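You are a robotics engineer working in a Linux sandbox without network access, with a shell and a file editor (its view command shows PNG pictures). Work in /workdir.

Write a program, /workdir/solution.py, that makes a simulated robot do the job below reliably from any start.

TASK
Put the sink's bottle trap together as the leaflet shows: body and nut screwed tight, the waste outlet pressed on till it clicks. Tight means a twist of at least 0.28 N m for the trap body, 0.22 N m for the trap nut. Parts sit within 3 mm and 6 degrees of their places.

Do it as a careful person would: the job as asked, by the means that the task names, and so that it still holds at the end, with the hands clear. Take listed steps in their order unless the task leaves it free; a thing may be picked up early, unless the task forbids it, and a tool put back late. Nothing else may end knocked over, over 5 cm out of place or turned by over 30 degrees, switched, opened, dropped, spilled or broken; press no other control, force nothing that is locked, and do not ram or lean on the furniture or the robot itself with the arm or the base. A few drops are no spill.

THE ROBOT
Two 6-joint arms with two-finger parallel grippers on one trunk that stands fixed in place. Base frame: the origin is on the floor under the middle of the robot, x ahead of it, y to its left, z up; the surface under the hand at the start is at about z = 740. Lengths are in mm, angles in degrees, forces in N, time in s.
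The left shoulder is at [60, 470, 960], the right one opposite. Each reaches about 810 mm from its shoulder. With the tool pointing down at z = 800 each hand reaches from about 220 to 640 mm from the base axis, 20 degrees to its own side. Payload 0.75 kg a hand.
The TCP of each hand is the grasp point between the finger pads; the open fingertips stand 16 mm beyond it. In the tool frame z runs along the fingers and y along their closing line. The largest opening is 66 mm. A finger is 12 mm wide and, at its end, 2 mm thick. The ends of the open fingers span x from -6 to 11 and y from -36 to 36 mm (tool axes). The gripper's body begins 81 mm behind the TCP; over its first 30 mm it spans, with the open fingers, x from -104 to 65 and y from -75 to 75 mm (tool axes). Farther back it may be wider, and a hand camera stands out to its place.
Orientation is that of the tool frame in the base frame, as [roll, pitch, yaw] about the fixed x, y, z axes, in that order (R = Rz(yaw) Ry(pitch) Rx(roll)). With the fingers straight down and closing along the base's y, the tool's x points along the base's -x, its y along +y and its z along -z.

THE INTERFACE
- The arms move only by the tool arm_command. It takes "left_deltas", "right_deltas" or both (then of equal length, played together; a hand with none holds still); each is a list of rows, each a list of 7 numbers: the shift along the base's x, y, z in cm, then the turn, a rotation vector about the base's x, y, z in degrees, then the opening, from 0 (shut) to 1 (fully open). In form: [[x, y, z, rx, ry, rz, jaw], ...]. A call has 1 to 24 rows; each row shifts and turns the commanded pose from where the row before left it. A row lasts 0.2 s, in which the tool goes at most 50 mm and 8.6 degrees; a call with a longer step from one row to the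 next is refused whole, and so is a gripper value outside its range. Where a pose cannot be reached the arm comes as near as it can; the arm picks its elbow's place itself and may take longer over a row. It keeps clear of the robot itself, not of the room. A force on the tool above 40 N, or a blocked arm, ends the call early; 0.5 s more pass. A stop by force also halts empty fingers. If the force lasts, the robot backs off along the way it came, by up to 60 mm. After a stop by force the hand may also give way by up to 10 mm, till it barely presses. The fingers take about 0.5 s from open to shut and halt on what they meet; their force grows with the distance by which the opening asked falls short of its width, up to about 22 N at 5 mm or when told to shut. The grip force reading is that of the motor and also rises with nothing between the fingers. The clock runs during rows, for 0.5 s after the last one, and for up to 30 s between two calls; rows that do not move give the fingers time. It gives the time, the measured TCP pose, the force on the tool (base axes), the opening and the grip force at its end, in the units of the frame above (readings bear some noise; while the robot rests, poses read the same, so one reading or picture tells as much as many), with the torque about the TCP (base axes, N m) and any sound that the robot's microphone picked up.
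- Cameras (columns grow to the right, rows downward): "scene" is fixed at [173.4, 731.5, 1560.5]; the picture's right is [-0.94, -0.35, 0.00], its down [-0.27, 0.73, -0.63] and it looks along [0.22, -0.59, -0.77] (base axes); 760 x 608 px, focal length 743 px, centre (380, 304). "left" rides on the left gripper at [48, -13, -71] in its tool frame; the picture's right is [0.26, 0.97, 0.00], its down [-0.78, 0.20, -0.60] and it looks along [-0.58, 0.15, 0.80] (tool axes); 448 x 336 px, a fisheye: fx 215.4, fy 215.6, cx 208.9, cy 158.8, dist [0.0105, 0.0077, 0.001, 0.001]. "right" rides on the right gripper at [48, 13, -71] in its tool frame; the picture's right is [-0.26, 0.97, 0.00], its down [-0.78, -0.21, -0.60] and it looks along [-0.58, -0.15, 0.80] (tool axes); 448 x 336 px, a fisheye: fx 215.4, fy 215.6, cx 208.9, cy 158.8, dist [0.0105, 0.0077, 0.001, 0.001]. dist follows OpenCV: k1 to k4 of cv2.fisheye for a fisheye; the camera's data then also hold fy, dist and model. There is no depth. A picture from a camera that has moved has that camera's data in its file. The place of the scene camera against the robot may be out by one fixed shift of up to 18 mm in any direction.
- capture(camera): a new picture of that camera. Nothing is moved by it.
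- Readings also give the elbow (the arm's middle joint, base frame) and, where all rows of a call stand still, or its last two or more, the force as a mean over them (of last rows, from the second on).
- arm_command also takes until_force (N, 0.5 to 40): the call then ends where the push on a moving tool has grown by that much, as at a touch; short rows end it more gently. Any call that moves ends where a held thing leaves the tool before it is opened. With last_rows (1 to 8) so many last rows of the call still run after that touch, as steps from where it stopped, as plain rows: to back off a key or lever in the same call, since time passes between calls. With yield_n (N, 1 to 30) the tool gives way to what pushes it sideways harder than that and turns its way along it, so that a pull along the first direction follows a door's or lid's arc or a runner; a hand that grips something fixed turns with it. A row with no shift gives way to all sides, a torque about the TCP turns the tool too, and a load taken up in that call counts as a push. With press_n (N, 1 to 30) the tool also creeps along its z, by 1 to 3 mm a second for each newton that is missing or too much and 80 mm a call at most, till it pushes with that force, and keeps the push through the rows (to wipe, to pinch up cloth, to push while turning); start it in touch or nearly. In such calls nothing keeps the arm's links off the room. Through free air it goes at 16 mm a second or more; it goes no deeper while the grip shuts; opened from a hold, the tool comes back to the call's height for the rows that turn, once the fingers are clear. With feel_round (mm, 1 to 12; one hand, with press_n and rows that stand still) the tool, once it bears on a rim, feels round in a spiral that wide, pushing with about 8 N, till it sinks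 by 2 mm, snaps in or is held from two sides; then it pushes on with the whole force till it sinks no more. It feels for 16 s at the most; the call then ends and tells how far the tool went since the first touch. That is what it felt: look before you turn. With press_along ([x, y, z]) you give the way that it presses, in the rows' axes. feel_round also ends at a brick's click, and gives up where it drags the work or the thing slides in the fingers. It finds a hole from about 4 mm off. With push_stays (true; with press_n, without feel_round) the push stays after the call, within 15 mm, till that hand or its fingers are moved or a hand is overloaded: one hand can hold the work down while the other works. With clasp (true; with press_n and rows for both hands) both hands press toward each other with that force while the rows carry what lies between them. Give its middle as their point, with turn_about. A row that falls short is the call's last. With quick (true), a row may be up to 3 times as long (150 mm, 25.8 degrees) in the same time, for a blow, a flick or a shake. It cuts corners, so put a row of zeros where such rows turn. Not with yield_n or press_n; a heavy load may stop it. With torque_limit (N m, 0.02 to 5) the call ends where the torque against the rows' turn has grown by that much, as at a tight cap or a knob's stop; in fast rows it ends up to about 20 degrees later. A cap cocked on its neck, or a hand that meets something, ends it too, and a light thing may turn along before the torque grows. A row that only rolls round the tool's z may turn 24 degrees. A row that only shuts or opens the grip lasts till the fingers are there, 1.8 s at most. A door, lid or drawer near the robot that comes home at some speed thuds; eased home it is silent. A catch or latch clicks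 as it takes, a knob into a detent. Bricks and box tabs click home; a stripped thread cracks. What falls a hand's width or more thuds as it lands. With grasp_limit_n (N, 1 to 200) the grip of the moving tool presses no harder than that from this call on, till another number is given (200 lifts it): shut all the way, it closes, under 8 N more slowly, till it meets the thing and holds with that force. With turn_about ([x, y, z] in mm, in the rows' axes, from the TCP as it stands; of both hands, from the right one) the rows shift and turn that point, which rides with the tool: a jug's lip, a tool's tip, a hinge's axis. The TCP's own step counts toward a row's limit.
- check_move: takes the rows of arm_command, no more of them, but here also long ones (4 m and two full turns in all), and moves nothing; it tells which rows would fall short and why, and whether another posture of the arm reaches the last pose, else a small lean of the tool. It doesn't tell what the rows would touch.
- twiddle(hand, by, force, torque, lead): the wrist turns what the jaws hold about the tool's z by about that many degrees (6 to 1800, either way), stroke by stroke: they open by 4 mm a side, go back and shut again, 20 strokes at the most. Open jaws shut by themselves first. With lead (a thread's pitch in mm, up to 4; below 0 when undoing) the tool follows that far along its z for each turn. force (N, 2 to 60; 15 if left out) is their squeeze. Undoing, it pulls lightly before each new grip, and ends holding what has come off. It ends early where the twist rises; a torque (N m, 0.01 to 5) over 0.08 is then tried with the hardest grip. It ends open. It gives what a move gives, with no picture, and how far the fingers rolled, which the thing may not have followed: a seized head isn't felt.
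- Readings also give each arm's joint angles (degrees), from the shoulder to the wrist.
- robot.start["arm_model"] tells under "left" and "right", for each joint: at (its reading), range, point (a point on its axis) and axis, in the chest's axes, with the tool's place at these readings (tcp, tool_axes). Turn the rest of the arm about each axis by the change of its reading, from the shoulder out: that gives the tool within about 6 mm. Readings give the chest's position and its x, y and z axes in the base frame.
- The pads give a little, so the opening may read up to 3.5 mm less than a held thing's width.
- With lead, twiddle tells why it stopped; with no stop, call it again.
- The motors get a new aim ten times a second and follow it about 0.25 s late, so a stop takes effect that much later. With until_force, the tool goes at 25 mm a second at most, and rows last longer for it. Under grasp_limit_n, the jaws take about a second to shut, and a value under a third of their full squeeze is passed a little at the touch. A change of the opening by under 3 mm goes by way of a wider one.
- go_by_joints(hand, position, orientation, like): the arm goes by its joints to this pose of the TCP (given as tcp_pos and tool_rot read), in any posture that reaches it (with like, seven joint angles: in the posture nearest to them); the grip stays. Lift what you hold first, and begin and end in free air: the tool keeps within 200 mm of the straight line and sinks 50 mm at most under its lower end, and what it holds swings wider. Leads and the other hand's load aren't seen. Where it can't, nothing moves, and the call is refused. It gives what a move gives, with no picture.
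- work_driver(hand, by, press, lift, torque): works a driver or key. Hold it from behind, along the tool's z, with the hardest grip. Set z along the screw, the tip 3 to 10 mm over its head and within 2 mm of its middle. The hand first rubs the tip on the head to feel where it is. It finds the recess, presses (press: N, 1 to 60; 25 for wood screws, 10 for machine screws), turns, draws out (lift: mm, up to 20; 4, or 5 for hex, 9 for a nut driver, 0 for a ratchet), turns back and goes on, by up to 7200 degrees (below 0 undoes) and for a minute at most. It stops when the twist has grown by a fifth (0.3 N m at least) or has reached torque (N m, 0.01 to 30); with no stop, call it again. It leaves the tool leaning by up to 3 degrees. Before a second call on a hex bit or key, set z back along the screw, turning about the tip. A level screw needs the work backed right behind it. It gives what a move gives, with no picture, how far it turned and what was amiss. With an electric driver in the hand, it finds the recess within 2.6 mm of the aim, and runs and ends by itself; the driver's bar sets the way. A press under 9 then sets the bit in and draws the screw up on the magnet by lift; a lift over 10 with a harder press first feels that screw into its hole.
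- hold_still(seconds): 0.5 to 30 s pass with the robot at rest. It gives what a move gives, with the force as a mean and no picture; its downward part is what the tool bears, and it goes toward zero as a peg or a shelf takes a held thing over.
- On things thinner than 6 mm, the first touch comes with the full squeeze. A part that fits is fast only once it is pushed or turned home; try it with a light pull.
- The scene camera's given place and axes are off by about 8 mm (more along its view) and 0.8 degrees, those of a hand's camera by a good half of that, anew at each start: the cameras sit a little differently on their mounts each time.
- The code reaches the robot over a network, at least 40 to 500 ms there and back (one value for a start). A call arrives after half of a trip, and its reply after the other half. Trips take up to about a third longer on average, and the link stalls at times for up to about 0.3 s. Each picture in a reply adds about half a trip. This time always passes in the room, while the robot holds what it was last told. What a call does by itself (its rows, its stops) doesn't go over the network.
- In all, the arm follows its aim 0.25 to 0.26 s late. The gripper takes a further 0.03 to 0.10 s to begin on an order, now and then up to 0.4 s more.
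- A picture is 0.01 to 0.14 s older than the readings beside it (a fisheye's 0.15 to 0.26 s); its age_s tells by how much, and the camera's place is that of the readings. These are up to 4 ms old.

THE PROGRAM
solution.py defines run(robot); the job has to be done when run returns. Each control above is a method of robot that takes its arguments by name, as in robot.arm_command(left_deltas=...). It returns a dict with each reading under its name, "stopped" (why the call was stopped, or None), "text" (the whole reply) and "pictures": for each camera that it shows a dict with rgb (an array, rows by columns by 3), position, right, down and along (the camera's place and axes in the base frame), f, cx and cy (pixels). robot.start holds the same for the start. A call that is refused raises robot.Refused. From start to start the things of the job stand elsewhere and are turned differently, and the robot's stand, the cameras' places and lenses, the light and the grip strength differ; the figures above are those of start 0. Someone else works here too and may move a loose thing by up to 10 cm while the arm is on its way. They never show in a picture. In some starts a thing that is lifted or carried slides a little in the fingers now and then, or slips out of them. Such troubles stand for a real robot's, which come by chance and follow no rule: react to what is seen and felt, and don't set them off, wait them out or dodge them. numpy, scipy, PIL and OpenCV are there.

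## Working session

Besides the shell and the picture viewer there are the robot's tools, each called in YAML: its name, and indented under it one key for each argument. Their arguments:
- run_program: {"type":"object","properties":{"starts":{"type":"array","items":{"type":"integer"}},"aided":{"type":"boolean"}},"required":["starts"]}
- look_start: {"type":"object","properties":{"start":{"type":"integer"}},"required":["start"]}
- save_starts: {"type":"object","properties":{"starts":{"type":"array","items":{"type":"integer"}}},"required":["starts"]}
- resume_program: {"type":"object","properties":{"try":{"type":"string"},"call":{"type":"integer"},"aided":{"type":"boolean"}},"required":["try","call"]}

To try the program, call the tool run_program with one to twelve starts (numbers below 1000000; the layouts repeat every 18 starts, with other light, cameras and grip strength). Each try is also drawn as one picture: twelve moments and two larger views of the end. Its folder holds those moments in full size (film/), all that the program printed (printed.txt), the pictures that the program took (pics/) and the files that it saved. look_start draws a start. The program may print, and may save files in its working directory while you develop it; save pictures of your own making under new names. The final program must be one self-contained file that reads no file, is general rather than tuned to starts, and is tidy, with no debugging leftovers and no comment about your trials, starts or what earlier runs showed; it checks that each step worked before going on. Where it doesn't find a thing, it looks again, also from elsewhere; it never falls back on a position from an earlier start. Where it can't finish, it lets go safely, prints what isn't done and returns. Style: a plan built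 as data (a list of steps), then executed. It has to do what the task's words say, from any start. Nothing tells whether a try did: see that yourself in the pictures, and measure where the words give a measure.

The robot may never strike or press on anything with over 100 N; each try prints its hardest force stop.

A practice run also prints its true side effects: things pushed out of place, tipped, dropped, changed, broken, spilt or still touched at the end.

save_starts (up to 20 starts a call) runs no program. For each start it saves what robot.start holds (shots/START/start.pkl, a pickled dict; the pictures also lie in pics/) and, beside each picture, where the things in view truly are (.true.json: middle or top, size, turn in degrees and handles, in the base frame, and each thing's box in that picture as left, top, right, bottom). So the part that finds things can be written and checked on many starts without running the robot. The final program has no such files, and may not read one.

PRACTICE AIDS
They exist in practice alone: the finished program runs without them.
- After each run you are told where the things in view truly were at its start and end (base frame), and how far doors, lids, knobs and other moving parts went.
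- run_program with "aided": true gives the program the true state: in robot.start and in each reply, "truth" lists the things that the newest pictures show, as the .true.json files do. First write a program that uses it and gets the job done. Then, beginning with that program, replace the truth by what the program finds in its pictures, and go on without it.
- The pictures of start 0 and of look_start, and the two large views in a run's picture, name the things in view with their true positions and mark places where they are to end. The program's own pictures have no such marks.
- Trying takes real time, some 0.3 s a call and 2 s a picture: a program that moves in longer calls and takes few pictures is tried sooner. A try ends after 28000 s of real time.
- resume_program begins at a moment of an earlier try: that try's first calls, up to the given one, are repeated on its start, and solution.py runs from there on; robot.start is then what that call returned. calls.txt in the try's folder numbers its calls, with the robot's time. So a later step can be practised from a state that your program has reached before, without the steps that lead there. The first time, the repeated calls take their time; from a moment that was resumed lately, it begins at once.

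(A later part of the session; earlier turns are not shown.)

run_program:
  starts: [300,301,302,303,304,305,306,307,308,309,310,311]

```text
start 300: the program ran to its end; ended at 897 s after 544 calls; force stops 0; side effects: none; picture: runs/029_start300/film.png
truly, at the start (base frame, mm): trap cup middle [512.0, 49.0, 773.0], turned 14.0 degrees; black trap seal middle [366.0, 317.0, 754.0], turned -96.0 degrees; inlet pipe middle [555.0, -107.0, 790.0], turned 172.0 degrees; red washer middle [304.0, 118.0, 744.0], turned -44.0 degrees; waste sieve middle [424.0, -79.0, 762.0], turned -180.0 degrees; trap body middle [401.0, 96.0, 782.0], turned 43.0 degrees; trap nut middle [283.0, 14.0, 752.0], turned 72.0 degrees; waste outlet middle [527.0, -283.0, 761.0], turned 81.0 degrees; blue tray middle [408.0, -125.0, 746.0], turned -90.0 degrees; blue tray middle [427.0, 275.0, 746.0], turned -96.0 degrees
truly, at the end (base frame, mm): trap cup middle [337.0, -167.0, 777.0], turned -52.0 degrees; black trap seal middle [337.0, -167.0, 798.0], turned 20.0 degrees; inlet pipe middle [337.0, -167.0, 890.0], turned -177.0 degrees; waste sieve middle [337.0, -167.0, 963.0], turned 164.0 degrees; trap body middle [345.0, -179.0, 842.0], turned -56.0 degrees; trap nut middle [337.0, -167.0, 885.0], turned 41.0 degrees; waste outlet middle [337.0, -167.0, 945.0], turned 105.0 degrees; blue tray middle [427.0, 275.0, 746.0], turned -96.0 degrees; blue tray middle [408.0, -125.0, 746.0], turned -90.0 degrees
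The bottle trap is put together.

start 301: the program ran to its end; ended at 1042 s after 605 calls; force stops 0; side effects: none; picture: runs/029_start301/film.png
truly, at the start (base frame, mm): trap cup middle [396.0, 90.0, 773.0], turned 177.0 degrees; black trap seal middle [284.0, 345.0, 754.0], turned -88.0 degrees; inlet pipe middle [443.0, -189.0, 790.0], turned -138.0 degrees; red washer middle [234.0, 153.0, 744.0], turned 23.0 degrees; waste sieve middle [301.0, 43.0, 758.0], turned -135.0 degrees; trap body middle [400.0, 299.0, 786.0], turned 100.0 degrees; trap nut middle [475.0, 127.0, 752.0], turned -169.0 degrees; waste outlet middle [333.0, -204.0, 761.0], turned 87.0 degrees; blue tray middle [358.0, -75.0, 746.0], turned -90.0 degrees; blue tray middle [350.0, 312.0, 746.0], turned -88.0 degrees; bottle trap leaflet middle [654.0, 253.0, 873.0], turned -90.0 degrees
truly, at the end (base frame, mm): trap cup middle [381.0, 71.0, 773.0], turned -171.0 degrees; black trap seal middle [381.0, 71.0, 794.0], turned -45.0 degrees; inlet pipe middle [381.0, 71.0, 886.0], turned -116.0 degrees; waste sieve middle [381.0, 71.0, 959.0], turned -158.0 degrees; trap body middle [387.0, 84.0, 838.0], turned 69.0 degrees; trap nut middle [381.0, 71.0, 881.0], turned -125.0 degrees; waste outlet middle [381.0, 71.0, 941.0], turned 68.0 degrees; blue tray middle [350.0, 312.0, 746.0], turned -88.0 degrees; bottle trap leaflet middle [654.0, 253.0, 873.0], turned -90.0 degrees; blue tray middle [358.0, -75.0, 746.0], turned -90.0 degrees
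The bottle trap is put together.

start 302: the program ran to its end; ended at 993 s after 628 calls; force stops 0; side effects: none; picture: runs/029_start302/film.png
truly, at the start (base frame, mm): trap cup middle [312.0, 80.0, 773.0], turned 30.0 degrees; black trap seal middle [293.0, 343.0, 754.0], turned -86.0 degrees; inlet pipe middle [446.0, 126.0, 790.0], turned 86.0 degrees; red washer middle [300.0, 161.0, 744.0], turned 88.0 degrees; waste sieve middle [455.0, -226.0, 758.0], turned 112.0 degrees; trap body middle [356.0, 252.0, 786.0], turned -173.0 degrees; trap nut middle [509.0, -31.0, 752.0], turned 143.0 degrees; waste outlet middle [349.0, -243.0, 761.0], turned -165.0 degrees; blue tray middle [317.0, -68.0, 746.0], turned -88.0 degrees; blue tray middle [361.0, 313.0, 746.0], turned -86.0 degrees
truly, at the end (base frame, mm): trap cup middle [366.0, 80.0, 773.0], turned -6.0 degrees; black trap seal middle [365.0, 80.0, 794.0], turned 102.0 degrees; inlet pipe middle [366.0, 80.0, 886.0], turned 49.0 degrees; waste sieve middle [365.0, 80.0, 959.0], turned 138.0 degrees; trap body middle [370.0, 94.0, 838.0], turned 70.0 degrees; trap nut middle [366.0, 80.0, 881.0], turned -176.0 degrees; waste outlet middle [366.0, 81.0, 941.0], turned -113.0 degrees; blue tray middle [361.0, 313.0, 746.0], turned -86.0 degrees; blue tray middle [317.0, -68.0, 746.0], turned -88.0 degrees; bottle trap leaflet middle [671.0, 260.0, 873.0], turned -102.0 degrees
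While trying to stand the cup ready: the left arm stopped short: stopped in row 6 (left hand): the held thing left the tool; the commanded pose is now the measured one.
The bottle trap is put together.

start 303: the program ran to its end; ended at 1031 s after 627 calls; force stops 0; side effects: none; picture: runs/029_start303/film.png
truly, at the start (base frame, mm): trap cup middle [459.0, 2.0, 773.0], turned -41.0 degrees; black trap seal middle [307.0, 259.0, 754.0], turned -80.0 degrees; inlet pipe middle [357.0, -214.0, 794.0], turned 81.0 degrees; red washer middle [211.0, 15.0, 744.0], turned 88.0 degrees; waste sieve middle [392.0, -335.0, 758.0], turned -102.0 degrees; trap body middle [413.0, 267.0, 786.0], turned 38.0 degrees; trap nut middle [337.0, 41.0, 752.0], turned -98.0 degrees; waste outlet middle [527.0, -222.0, 761.0], turned 13.0 degrees; blue tray middle [377.0, 236.0, 746.0], turned -80.0 degrees; blue tray middle [358.0, -175.0, 746.0], turned -90.0 degrees; bottle trap leaflet middle [670.0, 129.0, 873.0], turned -88.0 degrees
truly, at the end (base frame, mm): trap cup middle [441.0, 86.0, 773.0], turned 10.0 degrees; black trap seal middle [441.0, 86.0, 794.0], turned -27.0 degrees; inlet pipe middle [441.0, 86.0, 886.0], turned 130.0 degrees; waste sieve middle [441.0, 86.0, 959.0], turned -21.0 degrees; trap body middle [447.0, 99.0, 838.0], turned 66.0 degrees; trap nut middle [441.0, 86.0, 881.0], turned -119.0 degrees; waste outlet middle [441.0, 86.0, 941.0], turned 66.0 degrees; blue tray middle [377.0, 236.0, 746.0], turned -80.0 degrees; blue tray middle [358.0, -175.0, 746.0], turned -90.0 degrees
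The bottle trap is put together.

start 304: the program ran to its end; ended at 932 s after 603 calls; force stops 0; side effects: none; picture: runs/029_start304/film.png
truly, at the start (base frame, mm): trap cup middle [327.0, 172.0, 773.0], turned -84.0 degrees; black trap seal middle [402.0, 371.0, 754.0], turned -94.0 degrees; inlet pipe middle [540.0, 77.0, 790.0], turned -17.0 degrees; red washer middle [337.0, 61.0, 744.0], turned -107.0 degrees; waste sieve middle [425.0, -60.0, 762.0], turned 112.0 degrees; trap body middle [455.0, 120.0, 782.0], turned -74.0 degrees; trap nut middle [462.0, -231.0, 752.0], turned -74.0 degrees; waste outlet middle [555.0, 151.0, 761.0], turned -100.0 degrees; blue tray middle [453.0, -78.0, 746.0], turned -91.0 degrees; blue tray middle [464.0, 332.0, 746.0], turned -94.0 degrees; bottle trap leaflet middle [769.0, 248.0, 873.0], turned -94.0 degrees
truly, at the end (base frame, mm): trap cup middle [341.0, 194.0, 773.0], turned 81.0 degrees; black trap seal middle [341.0, 194.0, 794.0], turned 121.0 degrees; inlet pipe middle [341.0, 194.0, 886.0], turned -18.0 degrees; waste sieve middle [342.0, 194.0, 959.0], turned 120.0 degrees; trap body middle [345.0, 208.0, 838.0], turned 76.0 degrees; trap nut middle [341.0, 194.0, 881.0], turned -120.0 degrees; waste outlet middle [341.0, 194.0, 941.0], turned -106.0 degrees; blue tray middle [464.0, 332.0, 746.0], turned -94.0 degrees; blue tray middle [453.0, -78.0, 746.0], turned -91.0 degrees
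The bottle trap is put together.

start 305: the program ran to its end; ended at 990 s after 618 calls; force stops 0; side effects: none; picture: runs/029_start305/film.png
truly, at the start (base frame, mm): trap cup middle [491.0, 200.0, 773.0], turned 139.0 degrees; black trap seal middle [356.0, 432.0, 754.0], turned -93.0 degrees; inlet pipe middle [575.0, -33.0, 790.0], turned 118.0 degrees; red washer middle [346.0, 241.0, 744.0], turned -63.0 degrees; waste sieve middle [291.0, 145.0, 758.0], turned 154.0 degrees; trap body middle [459.0, 446.0, 786.0], turned 86.0 degrees; trap nut middle [423.0, -189.0, 752.0], turned 116.0 degrees; waste outlet middle [397.0, 156.0, 761.0], turned -78.0 degrees; blue tray middle [408.0, -25.0, 746.0], turned -90.0 degrees; blue tray middle [419.0, 393.0, 746.0], turned -93.0 degrees; bottle trap leaflet middle [706.0, 287.0, 873.0], turned -102.0 degrees
truly, at the end (base frame, mm): trap cup middle [353.0, 5.0, 777.0], turned 149.0 degrees; black trap seal middle [353.0, 5.0, 798.0], turned 152.0 degrees; inlet pipe middle [352.0, 5.0, 890.0], turned 136.0 degrees; waste sieve middle [353.0, 5.0, 963.0], turned 150.0 degrees; trap body middle [358.0, 19.0, 842.0], turned 69.0 degrees; trap nut middle [353.0, 5.0, 885.0], turned 126.0 degrees; waste outlet middle [352.0, 5.0, 945.0], turned -94.0 degrees; blue tray middle [419.0, 393.0, 746.0], turned -93.0 degrees; bottle trap leaflet middle [706.0, 287.0, 873.0], turned -102.0 degrees; blue tray middle [409.0, -26.0, 746.0], turned -90.0 degrees
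The bottle trap is put together.

start 306: the program ran to its end; ended at 902 s after 544 calls; force stops 0; side effects: none; picture: runs/029_start306/film.png
truly, at the start (base frame, mm): trap cup middle [391.0, 164.0, 773.0], turned -10.0 degrees; black trap seal middle [328.0, 378.0, 754.0], turned -81.0 degrees; inlet pipe middle [531.0, 203.0, 790.0], turned 147.0 degrees; red washer middle [274.0, 160.0, 744.0], turned -125.0 degrees; waste sieve middle [518.0, 131.0, 758.0], turned 79.0 degrees; trap body middle [450.0, 327.0, 786.0], turned 83.0 degrees; trap nut middle [331.0, -172.0, 752.0], turned 65.0 degrees; waste outlet middle [322.0, 17.0, 765.0], turned -52.0 degrees; blue tray middle [408.0, -25.0, 746.0], turned -90.0 degrees; blue tray middle [397.0, 353.0, 746.0], turned -81.0 degrees; bottle trap leaflet middle [678.0, 355.0, 873.0], turned -88.0 degrees
truly, at the end (base frame, mm): trap cup middle [391.0, 115.0, 773.0], turned 6.0 degrees; black trap seal middle [391.0, 116.0, 794.0], turned -62.0 degrees; inlet pipe middle [391.0, 115.0, 886.0], turned 152.0 degrees; waste sieve middle [391.0, 115.0, 959.0], turned 70.0 degrees; trap body middle [396.0, 129.0, 838.0], turned 72.0 degrees; trap nut middle [391.0, 115.0, 881.0], turned 26.0 degrees; waste outlet middle [391.0, 115.0, 941.0], turned -42.0 degrees; blue tray middle [397.0, 353.0, 746.0], turned -81.0 degrees; bottle trap leaflet middle [678.0, 355.0, 873.0], turned -88.0 degrees
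The bottle trap is put together.

start 307: the program ran to its end; ended at 876 s after 547 calls; force stops 0; side effects: none; picture: runs/029_start307/film.png
truly, at the start (base frame, mm): trap cup middle [533.0, 184.0, 773.0], turned -43.0 degrees; black trap seal middle [417.0, 397.0, 754.0], turned -90.0 degrees; inlet pipe middle [381.0, -7.0, 794.0], turned 24.0 degrees; red washer middle [446.0, 150.0, 744.0], turned 102.0 degrees; waste sieve middle [313.0, 151.0, 758.0], turned 167.0 degrees; trap body middle [530.0, 389.0, 786.0], turned -29.0 degrees; trap nut middle [405.0, -157.0, 752.0], turned -154.0 degrees; waste outlet middle [538.0, -178.0, 761.0], turned -175.0 degrees; blue tray middle [458.0, -25.0, 746.0], turned -90.0 degrees; blue tray middle [482.0, 363.0, 746.0], turned -90.0 degrees; bottle trap leaflet middle [748.0, 279.0, 873.0], turned -86.0 degrees
truly, at the end (base frame, mm): trap cup middle [364.0, 225.0, 773.0], turned 93.0 degrees; black trap seal middle [363.0, 225.0, 794.0], turned 69.0 degrees; inlet pipe middle [363.0, 225.0, 886.0], turned 43.0 degrees; waste sieve middle [364.0, 225.0, 959.0], turned 131.0 degrees; trap body middle [366.0, 239.0, 838.0], turned 78.0 degrees; trap nut middle [364.0, 225.0, 881.0], turned 110.0 degrees; waste outlet middle [363.0, 225.0, 941.0], turned -140.0 degrees; blue tray middle [482.0, 363.0, 746.0], turned -90.0 degrees
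The bottle trap is put together.

start 308: the program ran to its end; ended at 1090 s after 736 calls; force stops 0; side effects: none; picture: runs/029_start308/film.png
truly, at the start (base frame, mm): trap cup middle [437.0, 70.0, 773.0], turned -110.0 degrees; black trap seal middle [293.0, 299.0, 754.0], turned -96.0 degrees; inlet pipe middle [515.0, -203.0, 790.0], turned -65.0 degrees; red washer middle [272.0, -5.0, 744.0], turned -63.0 degrees; waste sieve middle [455.0, -26.0, 758.0], turned 35.0 degrees; trap body middle [454.0, 279.0, 786.0], turned -61.0 degrees; trap nut middle [283.0, 75.0, 752.0], turned 158.0 degrees; waste outlet middle [301.0, -225.0, 765.0], turned -158.0 degrees; blue tray middle [344.0, -197.0, 746.0], turned -82.0 degrees; blue tray middle [354.0, 257.0, 746.0], turned -96.0 degrees; bottle trap leaflet middle [643.0, 138.0, 873.0], turned -83.0 degrees
truly, at the end (base frame, mm): trap cup middle [393.0, 88.0, 773.0], turned 49.0 degrees; black trap seal middle [393.0, 88.0, 794.0], turned 122.0 degrees; inlet pipe middle [393.0, 88.0, 886.0], turned -1.0 degrees; waste sieve middle [393.0, 88.0, 959.0], turned 4.0 degrees; trap body middle [399.0, 101.0, 838.0], turned 67.0 degrees; trap nut middle [393.0, 88.0, 881.0], turned 146.0 degrees; waste outlet middle [393.0, 88.0, 941.0], turned 166.0 degrees; blue tray middle [354.0, 257.0, 746.0], turned -96.0 degrees; blue tray middle [344.0, -197.0, 746.0], turned -82.0 degrees
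While trying to put the pipe in: the pipe doesn't go on.
The bottle trap is put together.

start 309: the program ran to its end; ended at 1142 s after 643 calls; force stops 0; side effects: none; picture: runs/029_start309/film.png
truly, at the start (base frame, mm): trap cup middle [482.0, 104.0, 773.0], turned -96.0 degrees; black trap seal middle [393.0, 350.0, 754.0], turned -90.0 degrees; inlet pipe middle [427.0, -183.0, 790.0], turned 120.0 degrees; red washer middle [343.0, 431.0, 744.0], turned 163.0 degrees; waste sieve middle [529.0, -210.0, 758.0], turned -111.0 degrees; trap body middle [385.0, 98.0, 782.0], turned 59.0 degrees; trap nut middle [552.0, -44.0, 756.0], turned 101.0 degrees; waste outlet middle [579.0, 46.0, 761.0], turned -105.0 degrees; blue tray middle [458.0, 315.0, 746.0], turned -90.0 degrees; blue tray middle [458.0, -75.0, 746.0], turned -90.0 degrees
truly, at the end (base frame, mm): trap cup middle [388.0, -64.0, 777.0], turned -179.0 degrees; black trap seal middle [387.0, -64.0, 798.0], turned -72.0 degrees; inlet pipe middle [388.0, -64.0, 890.0], turned 100.0 degrees; trap body middle [397.0, -75.0, 842.0], turned -49.0 degrees; trap nut middle [388.0, -64.0, 885.0], turned 131.0 degrees; waste outlet middle [388.0, -64.0, 945.0], turned -113.0 degrees; blue tray middle [458.0, 315.0, 746.0], turned -90.0 degrees; blue tray middle [459.0, -74.0, 746.0], turned -90.0 degrees
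While trying to screw the body on: the body is not in the fingers.
While clearing the hands: the right arm stopped short: stopped in row 2 (left hand): the held thing left the tool; the commanded pose is now the measured one.
While trying to tighten the nut: the nut is not in the fingers.
The bottle trap is put together.

start 310: the program ran to its end; ended at 1193 s after 647 calls; force stops 1, the hardest at 43 N; side effects: none; picture: runs/029_start310/film.png
truly, at the start (base frame, mm): trap cup middle [531.0, 24.0, 773.0], turned 31.0 degrees; black trap seal middle [288.0, 322.0, 754.0], turned -88.0 degrees; inlet pipe middle [513.0, -89.0, 794.0], turned -12.0 degrees; red washer middle [496.0, 129.0, 744.0], turned 94.0 degrees; waste sieve middle [441.0, 25.0, 758.0], turned 137.0 degrees; trap body middle [382.0, 312.0, 786.0], turned -115.0 degrees; trap nut middle [303.0, 95.0, 752.0], turned 19.0 degrees; waste outlet middle [562.0, -194.0, 761.0], turned 106.0 degrees; blue tray middle [409.0, -131.0, 746.0], turned -88.0 degrees; blue tray middle [354.0, 289.0, 746.0], turned -88.0 degrees
truly, at the end (base frame, mm): trap cup middle [348.0, 1.0, 773.0], turned 15.0 degrees; black trap seal middle [347.0, 1.0, 794.0], turned -57.0 degrees; waste sieve middle [441.0, 25.0, 758.0], turned 137.0 degrees; trap body middle [532.0, 409.0, 777.0], turned 0.0 degrees; trap nut middle [303.0, 95.0, 752.0], turned 19.0 degrees; blue tray middle [354.0, 289.0, 746.0], turned -88.0 degrees; blue tray middle [409.0, -131.0, 746.0], turned -88.0 degrees
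While trying to screw the body on: the left arm stopped short: stopped in row 8 (left hand): the held thing left the tool; the commanded pose is now the measured one.
While trying to screw the body on: the left arm stopped short: stopped in row 3 (left hand): the force on the tool passed its limit at 43 N (the readings are from after the stop); the commanded pose is now the measured one.
While trying to screw the body on: the body can't be seen.
While trying to screw the body on: the body can't be seen.
While trying to screw the body on: the body can't be seen.
While trying to screw the body on: the body can't be seen.
Not done: screw the body on; tighten the body; put the pipe in; slide the washer down the pipe; screw the nut on; tighten the nut; press the outlet on; put the sieve in.

start 311: the program ran to its end; ended at 918 s after 523 calls; force stops 0; side effects: none; picture: runs/029_start311/film.png
truly, at the start (base frame, mm): trap cup middle [432.0, 115.0, 773.0], turned 38.0 degrees; black trap seal middle [349.0, 396.0, 754.0], turned -83.0 degrees; inlet pipe middle [449.0, -57.0, 794.0], turned -59.0 degrees; red washer middle [336.0, 138.0, 744.0], turned -15.0 degrees; waste sieve middle [536.0, 182.0, 758.0], turned -159.0 degrees; trap body middle [369.0, 306.0, 786.0], turned 166.0 degrees; trap nut middle [380.0, -85.0, 756.0], turned -168.0 degrees; waste outlet middle [553.0, -36.0, 761.0], turned -108.0 degrees; blue tray middle [418.0, 370.0, 746.0], turned -83.0 degrees; bottle trap leaflet middle [698.0, 295.0, 873.0], turned -95.0 degrees; blue tray middle [408.0, -70.0, 746.0], turned -76.0 degrees
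truly, at the end (base frame, mm): trap cup middle [373.0, 65.0, 773.0], turned -100.0 degrees; black trap seal middle [373.0, 65.0, 794.0], turned 138.0 degrees; inlet pipe middle [372.0, 66.0, 886.0], turned -45.0 degrees; waste sieve middle [373.0, 66.0, 959.0], turned -161.0 degrees; trap body middle [378.0, 79.0, 838.0], turned 68.0 degrees; trap nut middle [373.0, 65.0, 881.0], turned -169.0 degrees; waste outlet middle [372.0, 66.0, 941.0], turned -57.0 degrees; blue tray middle [418.0, 370.0, 746.0], turned -83.0 degrees; blue tray middle [408.0, -70.0, 746.0], turned -76.0 degrees; bottle trap leaflet middle [698.0, 295.0, 873.0], turned -95.0 degrees
The bottle trap is put together.
```

View /workdir/runs/029_start309/film.png

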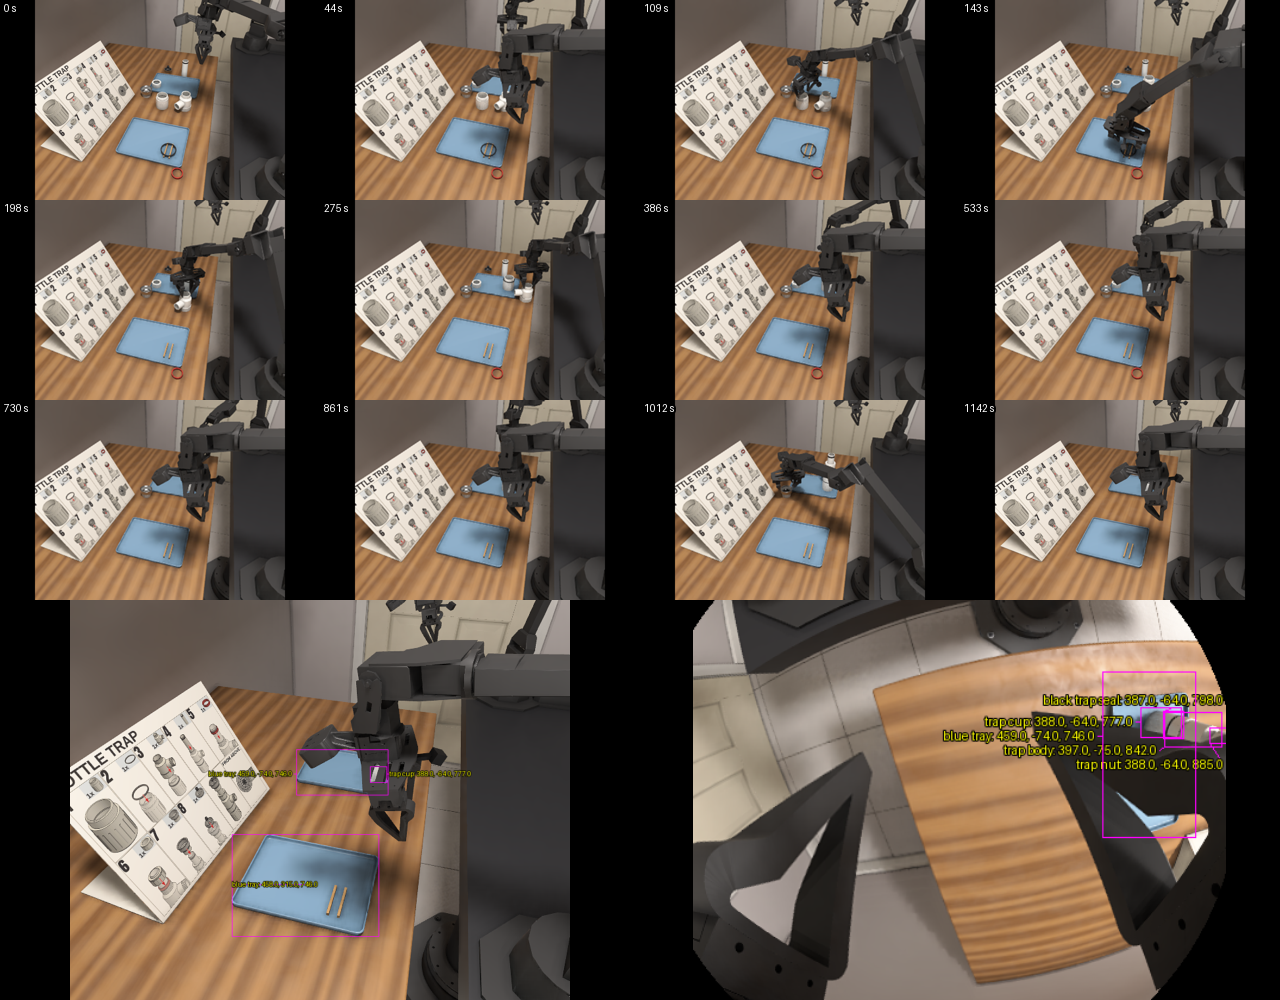

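View /workdir/runs/029_start310/film.png

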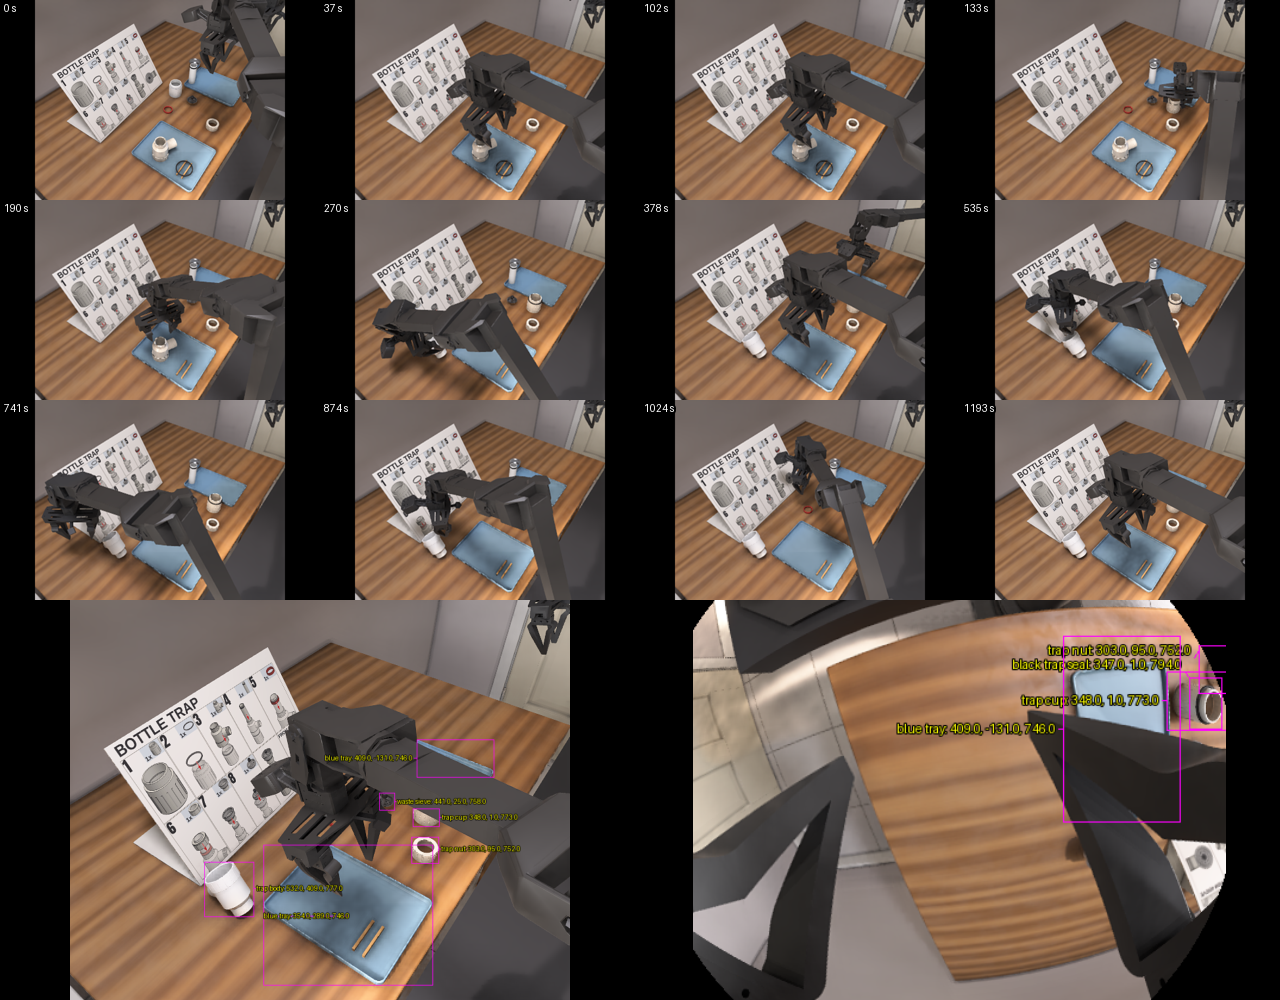

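```bash
cd /workdir; ls runs/029_start310 runs/029_start310/film; grep -n -i "stopped\|heard" runs/029_start310/calls.txt | cut -c1-250 | head -20; head -5 runs/029_start310/calls.txt | cut -c1-300; cat dev/cp.py
```

```text
runs/029_start310:
calls.txt
film
film.png
pics
printed.txt
solution.py

runs/029_start310/film:
00_0s.png
01_37s.png
02_102s.png
03_133s.png
04_190s.png
05_270s.png
06_378s.png
07_535s.png
08_741s.png
09_874s.png
10_1024s.png
11_1193s.png
1 4.5 s arm_command
2 5.4 s go_by_joints
3 10.1 s arm_command
4 10.3 s capture
5 12.7 s arm_command
from hooks import *
import json,glob
def tool(f):
    j=json.load(open(f)); P=np.eye(4); P[:3,:3]=np.array([j['right'],j['down'],j['along']]).T; P[:3,3]=j['position']; return P
st=pickle.load(open('/workdir/runs/024_start137/start.pkl','rb'))
M={}
for s in ('left','right'):
    T=shift(*st[s+'_tcp_pos']); T[:3,:3]=Rotation.from_euler('xyz',st[s+'_tool_rot'],degrees=True).as_matrix(); M[s]=inv(T)@View(st['pictures'][s]).pose
for n in sys.argv[2:]:
    for f in glob.glob(f'/workdir/runs/{sys.argv[1]}/pics/{int(n):03d}_*.json'):
        T=tool(f)@inv(M[f.split('_')[-1][:-5]]); print(f[-14:],'tips',apply(T,TIPS),'z axis',np.degrees(T[:2,2]),'heading %.0f'%wrap(bearing(T[:,1])-90))
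```

```bash
cd /workdir && ls runs/029_start309/pics/*.png | tail -4; python3 dev/tile.py /tmp/a.png 2 1.4 $(ls runs/029_start309/pics/*.png | tail -2); ls runs/029_start310/pics/*.png | sed 's/.*\///' | tr '\n' ' ' | cut -c1-1500; cat src/45_spotting.py
```

```text
runs/029_start309/pics/669_right.png
runs/029_start309/pics/671_right.png
runs/029_start309/pics/677_right.png
runs/029_start309/pics/691_right.png
000_left.png 000_right.png 000_scene.png 005_left.png 008_left.png 010_left.png 013_left.png 016_left.png 018_left.png 021_left.png 023_left.png 027_left.png 031_right.png 033_right.png 036_right.png 038_right.png 041_right.png 043_right.png 046_right.png 048_right.png 051_right.png 055_left.png 061_left.png 070_left.png 079_left.png 083_left.png 086_left.png 100_left.png 103_left.png 105_left.png 116_left.png 120_left.png 123_left.png 142_left.png 145_left.png 148_left.png 152_left.png 155_left.png 158_left.png 162_left.png 164_left.png 178_left.png 181_left.png 184_left.png 187_left.png 191_left.png 194_left.png 197_left.png 201_left.png 204_left.png 207_left.png 211_left.png 214_left.png 217_left.png 220_left.png 222_left.png 224_left.png 226_left.png 228_left.png 230_left.png 233_left.png 235_left.png 237_left.png 240_right.png 242_right.png 245_right.png 247_right.png 249_right.png 251_right.png 253_right.png 255_right.png 258_right.png 261_left.png 264_left.png 267_left.png 271_left.png 274_left.png 277_left.png 281_right.png 285_right.png 288_right.png 293_left.png 296_left.png 299_left.png 308_left.png 311_left.png 314_left.png 317_left.png 321_left.png 324_left.png 327_left.png 330_left.png 333_left.png 337_left.png 340_left.png 343_left.png 345_left.png 347_left.png 350_left.png 352_left.png 354_left.png 356_left.png 358_left.png 360_left.png 362_left.png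 365_right.png 367_right.png 370_right.png 372_right.png 374_right.png 376_right.png 378_right.png 380_right.png 
# ---------------------------------------------------------------- finding the parts

TABLE = 740.0
TRAY_FLOOR, TRAY_RIM, STICKS = 4.0, 13.0, 12.0
CELL = 2.5
FLOOR = np.dstack(np.meshgrid(np.arange(150, 800, CELL), np.arange(-550, 650, CELL), TABLE, indexing="ij"))


def usual_lift(name):
    return STICKS if name == "seal" else TRAY_FLOOR / 2


def from_above(view, image, height):
    """A picture laid onto the plane at this height over the table; NaN where it shows nothing."""
    pixels = view.pixels(FLOOR + height * UP)
    return np.where(view.shows(pixels), sample(image.astype(np.float32), pixels), np.float32("nan"))


def ring_scores(view, name):
    """For each cell of the floor, how much the picture looks as if the part's ring stood there (0 to 1)."""
    inner, outer, height, stuff = PARTS[name].ring
    if stuff == STEEL:
        tests = [(-300 * np.abs(view.warmth), inner, outer + 4, np.positive),
                 (view.image[..., 1], outer - 1.5, outer + 1.5, np.abs)]
    else:
        image = 400 * view.redness if stuff == RED else view.image @ COLOUR_STEPS[AIR, stuff]
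        tests = [(image, (inner + outer) / 2, beside, np.positive) for beside in (inner - 2, outer + 2)]
    steps = []
    for image, *radii, sense in tests:
        plan = from_above(view, image, usual_lift(name) + height)
        for angle in np.radians(np.arange(0, 360, 22.5)):
            on, off = (cv2.warpAffine(plan, np.c_[np.eye(2), np.array([np.cos(angle), np.sin(angle)]) * r / CELL],
                                      plan.shape[::-1], borderValue=np.nan) for r in radii)
            steps.append(np.fmax(sense(on - off) / (np.abs(on - off) + 20), -0.1))
    return np.maximum(np.mean(steps, 0), 0)


def amid_table(view):
    """The cells of the floor round which this picture shows a fair share of table or tray."""
    warmth = from_above(view, view.warmth, 0)
    ground, shown = (cv2.blur(np.float32(cells), (41, 41))
                     for cells in ((warmth > WOOD) | (warmth < BLUE), np.isfinite(warmth)))
    return ground > 0.3 * shown + 0.02


def best_cells(score, count):
    peaks = np.flatnonzero((score == cv2.dilate(score, np.ones((15, 15)))) & (score > 0))
    return FLOOR.reshape(-1, 3)[peaks[np.argsort(-score.flat[peaks])[:count]]]


def has_colour(view, name, thing):
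    """Whether the picture is red at the thing if, and only if, that part is."""
    red = np.percentile(sample(view.redness, view.pixels(thing.skin()[None])), 80) > REDNESS
    return red == (PARTS[name].ring[3] == RED)


def sighting(view, name, foot):
    """How well the picture bears out the part standing near a place, and where its ring's middle then is."""
    thing, height = Thing(solids_of(name)[:1], shift(*foot + usual_lift(name) * UP)), PARTS[name].ring[2]
    shifts = grid((4.5, 1.5), (4.5, 1.5), (0, 1))
    thing.pose = shift(*shifts[search(view, thing, shifts).argmax()]) @ thing.pose
    fit([view], [thing], [(thing, thing.pose @ shift(z=height), [2, 2, 1, 6, 6, 4])], reaches=(2.5, 1.5))
    share, count = agreement(view, thing)
    return share * min(1.0, count / 20) * has_colour(view, name, thing), on_axis(thing.pose, height)


def plain_sightings(views):
    """(view, name, the ring's middle in the camera's frame) for parts that single pictures show plainly."""
    seen = []
    for name in ("cup", "seal", "body", "pipe", "washer", "nut"):
        found = [(view, *sighting(view, name, foot)) for view in views
                 for foot in best_cells(ring_scores(view, name) * amid_table(view), 2)]
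        found = [(view, share, point) for view, share, point in found if share > 0.62]
        groups = [[f for f in found if norm(f[2] - point) < 40] for _, _, point in found]
        best = max(groups, key=lambda group: sum(share - 0.55 for _, share, _ in group), default=[])
        seen += [(view, name, apply(inv(view.pose), point)) for view, _, point in best]
    return seen


def candidates(views, name, allowed):
    """(how sure, foot) of the places where all these pictures together may show the part standing."""
    found = []
    for foot in best_cells(allowed * sum(ring_scores(view, name) ** 2 for view in views), 5):
        ring = foot + (usual_lift(name) + PARTS[name].ring[2]) * UP + grid((15, 15), (15, 15), (0, 1))[None]
        near = sorted((v for v in views if v.shows(v.pixels(ring)).mean() > 0.7),
                      key=lambda v: norm(v.pose[:3, 3] - foot))[:5]
        seen = sorted((sighting(view, name, foot) for view in near), key=lambda s: -s[0])[:max(2, len(near) - 1)]
        if seen:
            shares, points = zip(*seen)
            found.append(((sum(shares) + 0.15) / (len(seen) + 0.4), np.r_[np.median(points, 0)[:2], TABLE]))
    return found


def recognise(views, name, floor, others):
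    """(how sure, pose) for the way of standing or lying near this point in which close pictures show the part."""
    thing, shifts, found = Thing(solids_of(name), None), grid((26, 2), (26, 2), (0, 1)), []
    ways = [(0, 0, lift) for lift in ((0, STICKS - TRAY_FLOOR) if name == "seal" else (0,))]
    for lean, spin, lift in ways + [(*fall, 0) for fall in PARTS[name].falls]:
        guesses = []
        for heading in range(0, 360, 10 if lean % 180 or name == "body" else 360):
            thing.pose = turn(z=heading) @ turn(y=lean) @ turn(z=spin)
            thing.lay(floor + (lift + 1.5) * UP)
            score = sum(search(view, thing, shifts, others, 2) for view in views)
            guesses.append((score.max(), shift(*shifts[score.argmax()]) @ thing.pose))
        for _, thing.pose in sorted(guesses, key=lambda guess: -guess[0])[:4]:
            copies, pivot = [copy(view) for view in views], shift(*on_axis(thing.pose, SHAPES[name][0].middle))
            fit(copies, [thing], [(thing, pivot, [2, 2, 6, 4, 4, 2])]
                + [(view, view.pose, [0.2, 0.2, 0.2, 0.5, 0.5, 0.5]) for view in copies], others)
            seen = [(*agreement(view, thing, others), has_colour(view, name, thing)) for view in copies]
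            found.append((np.prod(seen, 1).sum() / (np.sum(seen, 0)[1] + 5) + 0.02 * (lean == 0), thing.pose))
    #D say('  recognise', name, sorted({(int(100 * s), round(lean_of(p), -1)) for s, p in found})[:-6:-1], tr(name)); thing.pose = best_of(found); [pic('rec', v, [thing], k) for k, v in enumerate(views[::-1])]
    return max(found, key=lambda guess: guess[0])


def calibrate(arms, views, seen):
    """Finds the joint offsets with which all pictures agree on where the parts stand.

    seen lists (view, name, the ring's middle in the camera's frame).
    """
    names = sorted({name for _, name, _ in seen})
    first = np.array([[*np.median([apply(v.pose, p)[:2] for v, n, p in seen if n == name], 0),
                       TABLE + usual_lift(name) + PARTS[name].ring[2]] for name in names])

    def residuals(x):
        for arm, offset in zip(arms, x[:12].reshape(2, 6)):
            arm.offset = offset
        drift = []
        for view in views:
            tool = view.arm.forward(view.joints + view.arm.offset)
            view.pose = tool @ view.arm.mount
            drift.append((tool - view.arm.forward(view.joints))[:3, 3] / 12)
        places = dict(zip(names, first + x[12:].reshape(-1, 3)))
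        errors = [(apply(inv(view.pose), places[name]) - point, point) for view, name, point in seen]
        errors = np.concatenate([(e - 0.85 * (e @ unit(p)) * unit(p)) * 200 / norm(p) for e, p in errors] + drift)
        return errors, np.ones(len(errors))

    spread = np.r_[np.tile([1.5, 1.5, 2, 4, 3, 4], 2), np.tile([50, 50, 2], len(names))]
    x = np.zeros(len(spread))
    for scale in (20, 8, 4, 2):
        x, _ = solve(residuals, x, spread, scale)
    residuals(x)
```

View /tmp/a.png

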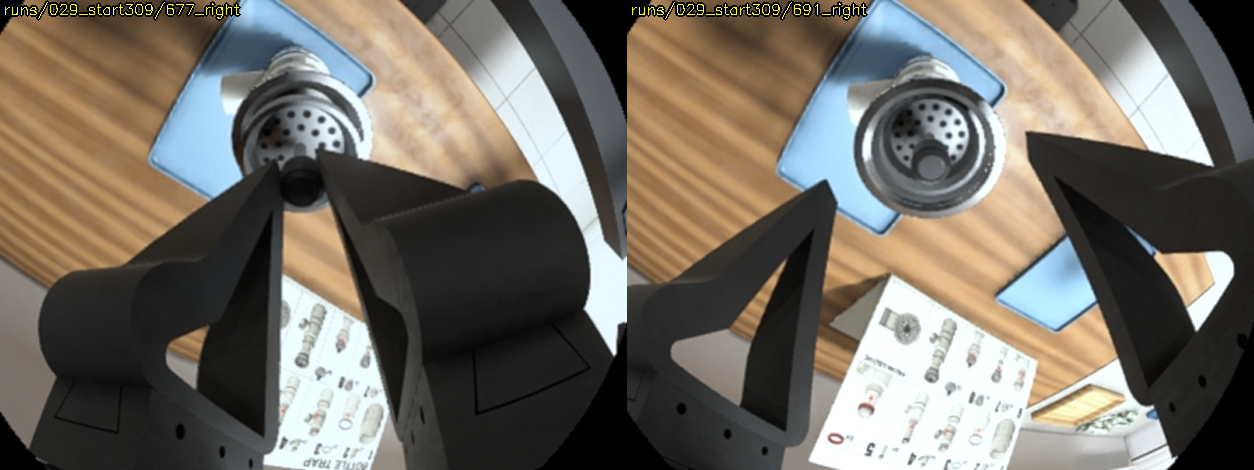

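```bash
cd /workdir && P=runs/029_start310/pics; python3 dev/tile.py /tmp/a.png 4 0.85 $(for n in 164 178 181 184 187 191 194 197 201 204 207 211 214 217 220 222; do echo $P/${n}_left.png; done); cd dev; python3 cp.py 029_start310 164 178 181 184 187 191 194 197 201 204 207 211 214 217 220 222 224 226 228 230 233 235 237 261 264 267 271 274 277 281 285 288 293 296 299 308 311 314 317 321 324; cat ../src/32_parts.py ../src/31_profiles.py
```

```text
/164_left.json tips [488.3 416.7 830.3] z axis [-18.2 -26.9] heading 58
/178_left.json tips [484.2 415.2 844.5] z axis [-17.5 -27.7] heading 60
/181_left.json tips [452.1 478.5 844.3] z axis [-1.1  1.2] heading -58
/184_left.json tips [421.2 427.3 843.7] z axis [-0.9  1.1] heading -8
/187_left.json tips [440.  369.7 843.8] z axis [-0.9  1.4] heading 42
/191_left.json tips [475.3 470.2 842.2] z axis [-1.4  1.4] heading -58
/194_left.json tips [445.7 418.8 844.5] z axis [-0.9  1. ] heading -8
/197_left.json tips [462.9 361.4 843. ] z axis [-0.9  1.7] heading 42
/201_left.json tips [560.9 495.5 839.4] z axis [-1.4  1.1] heading -54
/204_left.json tips [532.9 444.  842.5] z axis [-1.   1.4] heading -4
/207_left.json tips [554.6 387.5 842.3] z axis [-0.7  1.5] heading 46
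/211_left.json tips [344.9 472.7 846.8] z axis [-0.8  0.9] heading -62
/214_left.json tips [309.6 424.8 846.8] z axis [-0.4  1.3] heading -11
/217_left.json tips [325.5 367.  846.2] z axis [-0.3  1.4] heading 39
/220_left.json tips [431.9 449.7 947.3] z axis [ 2.5 21. ] heading -100
/222_left.json tips [487.8 427.6 944.8] z axis [-7.8 20.2] heading -70
/224_left.json tips [380.6 152.1 922.2] z axis [-0.1 -3.4] heading -91
/226_left.json tips [354.5 111.5 932.9] z axis [ 6.8 -6.2] heading -50
/228_left.json tips [312.4  43.  943.2] z axis [  0.2 -22.6] heading 89
/230_left.json tips [412.4  94.2 931. ] z axis [  3.9 -22.2] heading 99
/233_left.json tips [446.3 259.5 943.8] z axis [-13.3  -5.4] heading 29
/235_left.json tips [337.5 235.2 936.7] z axis [-18.3   8.3] heading -20
/237_left.json tips [298.6 382.1 987.9] z axis [-15.    1.5] heading -1
/261_left.json tips [519.4 474.2 842.6] z axis [-1.4  1.3] heading -57
/264_left.json tips [489.3 423.2 842.8] z axis [-0.9  1.2] heading -7
/267_left.json tips [509.  366.1 841.9] z axis [-1.   1.6] heading 43
/271_left.json tips [469.6 470.8 844.3] z axis [-0.9  1.3] heading -58
/274_left.json tips [440.7 421.9 844.7] z axis [-0.8  1.1] heading -8
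/277_left.json tips [458.4 362.8 842.9] z axis [-0.6  1.4] heading 42
281_right.json tips [ 515.2 -120.   889.9] z axis [-0.5 -0.6] heading -15
285_right.json tips [ 540.4 -153.9  894.2] z axis [ 0.5 -0.2] heading 34
288_right.json tips [ 572.3 -182.6  840.9] z axis [ 0.2 -0.2] heading 85
/293_left.json tips [495.9 480.6 840.9] z axis [-1.2  1.2] heading -57
/296_left.json tips [465.6 429.5 843.5] z axis [-0.9  1.3] heading -7
/299_left.json tips [485.7 371.9 843. ] z axis [-0.9  1.6] heading 44
/308_left.json tips [452.4 476.5 842.3] z axis [-1.1  1.1] heading -58
/311_left.json tips [421.6 427.4 843.9] z axis [-0.8  1.2] heading -8
/314_left.json tips [438.7 367.8 843. ] z axis [-0.6  1.5] heading 42
/317_left.json tips [475.6 469.2 842. ] z axis [-1.4  1.1] heading -58
/321_left.json tips [445.9 420.6 844.1] z axis [-0.8  1.5] heading -8
/324_left.json tips [462.4 360.8 842.2] z axis [-0.8  1.4] heading 42
# grip: height of the fingertips on the part; width: its width there; waist: the same two for turning it over;
# ahead: how far beyond the stack it is held for the camera to see past it;
# ring: inner and outer radius, height and stuff of the ring by which it is spotted;
# falls: lean and spin of each way in which it can lie.
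Part = namedtuple("Part", "grip width waist ahead ring falls")
ON_SIDE_OR_HEAD = [(90, 0), (180, 0)]
PARTS = {
    "cup": Part(38, 57, (38, 57), 0, (21.8, 24.3, 65.8, WHITE), ON_SIDE_OR_HEAD),
    "seal": Part(-1.5, 57.5, None, -20, (25.6, 29.2, 2, BLACK), []),
    "body": Part(72, 38.7, (76, 38.7), 42, (16.4, 19.9, 83.8, WHITE), [(93, 78), (93, -78), (180, 0)]),
    "pipe": Part(72, 30.8, (62, 30.8), 20, (13.6, 15.8, 99.5, WHITE), ON_SIDE_OR_HEAD),
    "washer": Part(2, 38.3, None, 10, (16.4, 19.8, 5, RED), []),
    "nut": Part(9, 47.5, (13, 47.5), 22, (16.6, 24.3, 23.4, WHITE), ON_SIDE_OR_HEAD),
    "outlet": Part(31, 58, (39, 58.5), 25, (24.9, 29.5, 42, STEEL), [(77, 0), (180, 0)]),
    "sieve": Part(25, 12.6, (12, 43), 12, (19.8, 21.8, 16, STEEL), [(88, 0), (127, 0)]),
}
FAINT = 0.01
SHAPES = {
    "cup": [Solid([(0, 0, WHITE, 0), (28.8, 0, WHITE, FAINT), (28.8, 50.3, WHITE, 0.5), (24.3, 50.3, WHITE, 0.5),
                   (24.3, 65.8, WHITE, 0.5), (21.8, 65.8, WHITE, 1.5), (21.8, 4, WHITE, 0), (0, 4, WHITE, 0)])],
    "seal": [Solid([(25.6, 0.6, BLACK, FAINT), (29.2, 0.6, BLACK, FAINT), (29.2, 3, BLACK, FAINT),
                    (25.6, 3, BLACK, FAINT)])],
    "body": [Solid([(25.6, 0, WHITE, FAINT), (29.2, 0, WHITE, FAINT), (29.2, 21, WHITE, 0.5), (27.3, 21, WHITE, FAINT),
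                    (27.3, 60, WHITE, 0.3), (19.9, 68.5, WHITE, 0.3), (19.9, 83.8, WHITE, 0.5),
                    (16.4, 83.8, WHITE, 1.5), (16.4, 20, WHITE, 0), (25.6, 20, WHITE, 0)]),
             Solid([(13.7, 20, WHITE, 0), (16.5, 20, WHITE, 0), (16.5, 58, WHITE, 1), (13.7, 58, WHITE, 1)],
                   shift(z=41) @ turn(y=90))],
    "pipe": [Solid([(13.6, 0, WHITE, 0), (15.8, 0, WHITE, FAINT), (15.8, 88.7, BLACK, 1), (15.8, 95.7, WHITE, 1),
                    (15.8, 99.5, WHITE, 0.5), (13.6, 99.5, WHITE, 1.5)])],
    "washer": [Solid([(16.4, 0.6, RED, FAINT), (19.8, 0.6, RED, FAINT), (19.8, 7.9, RED, 0.5), (16.4, 7.9, RED, 0.5)])],
    "nut": [Solid([(20.8, 0, WHITE, FAINT), (24.3, 0, WHITE, FAINT), (24.3, 23.4, WHITE, 0.5), (16.6, 23.4, WHITE, 2),
                   (16.6, 21.5, WHITE, FAINT), (20.8, 21.5, WHITE, 0)])],
    "outlet": [Solid([(17, 0, WHITE, FAINT), (19.9, 0, WHITE, FAINT), (19.9, 17.8, STEEL, FAINT),
                      (26.5, 24.2, STEEL, FAINT), (26.5, 39.5, STEEL, FAINT), (29.5, 39.5, STEEL, FAINT),
                      (29.5, 41.5, STEEL, 0.5), (24.9, 42.7, STEEL, 1.5), (23.1, 24.3, STEEL, 0.5),
                      (18.9, 19.1, STEEL, 0.7), (11.8, 18.7, STEEL, 0.7), (11.8, 16.8, STEEL, FAINT),
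                      (17, 16.8, WHITE, 0)])],
    "sieve": [Solid([(0, 0, STEEL, 0), (18.1, 0, STEEL, FAINT), (21.5, 6.1, STEEL, FAINT), (21.8, 16, STEEL, 0.5),
                     (19.8, 16.3, STEEL, 0.5), (19.8, 7, STEEL, 0), (17.1, 3.2, STEEL, 0.3), (2.4, 3.2, STEEL, 0),
                     (2.4, 25.4, STEEL, 0), (6.3, 25.4, STEEL, 0.5), (6.3, 36.5, STEEL, 1), (0, 36.5, STEEL, 0)])],
}
```

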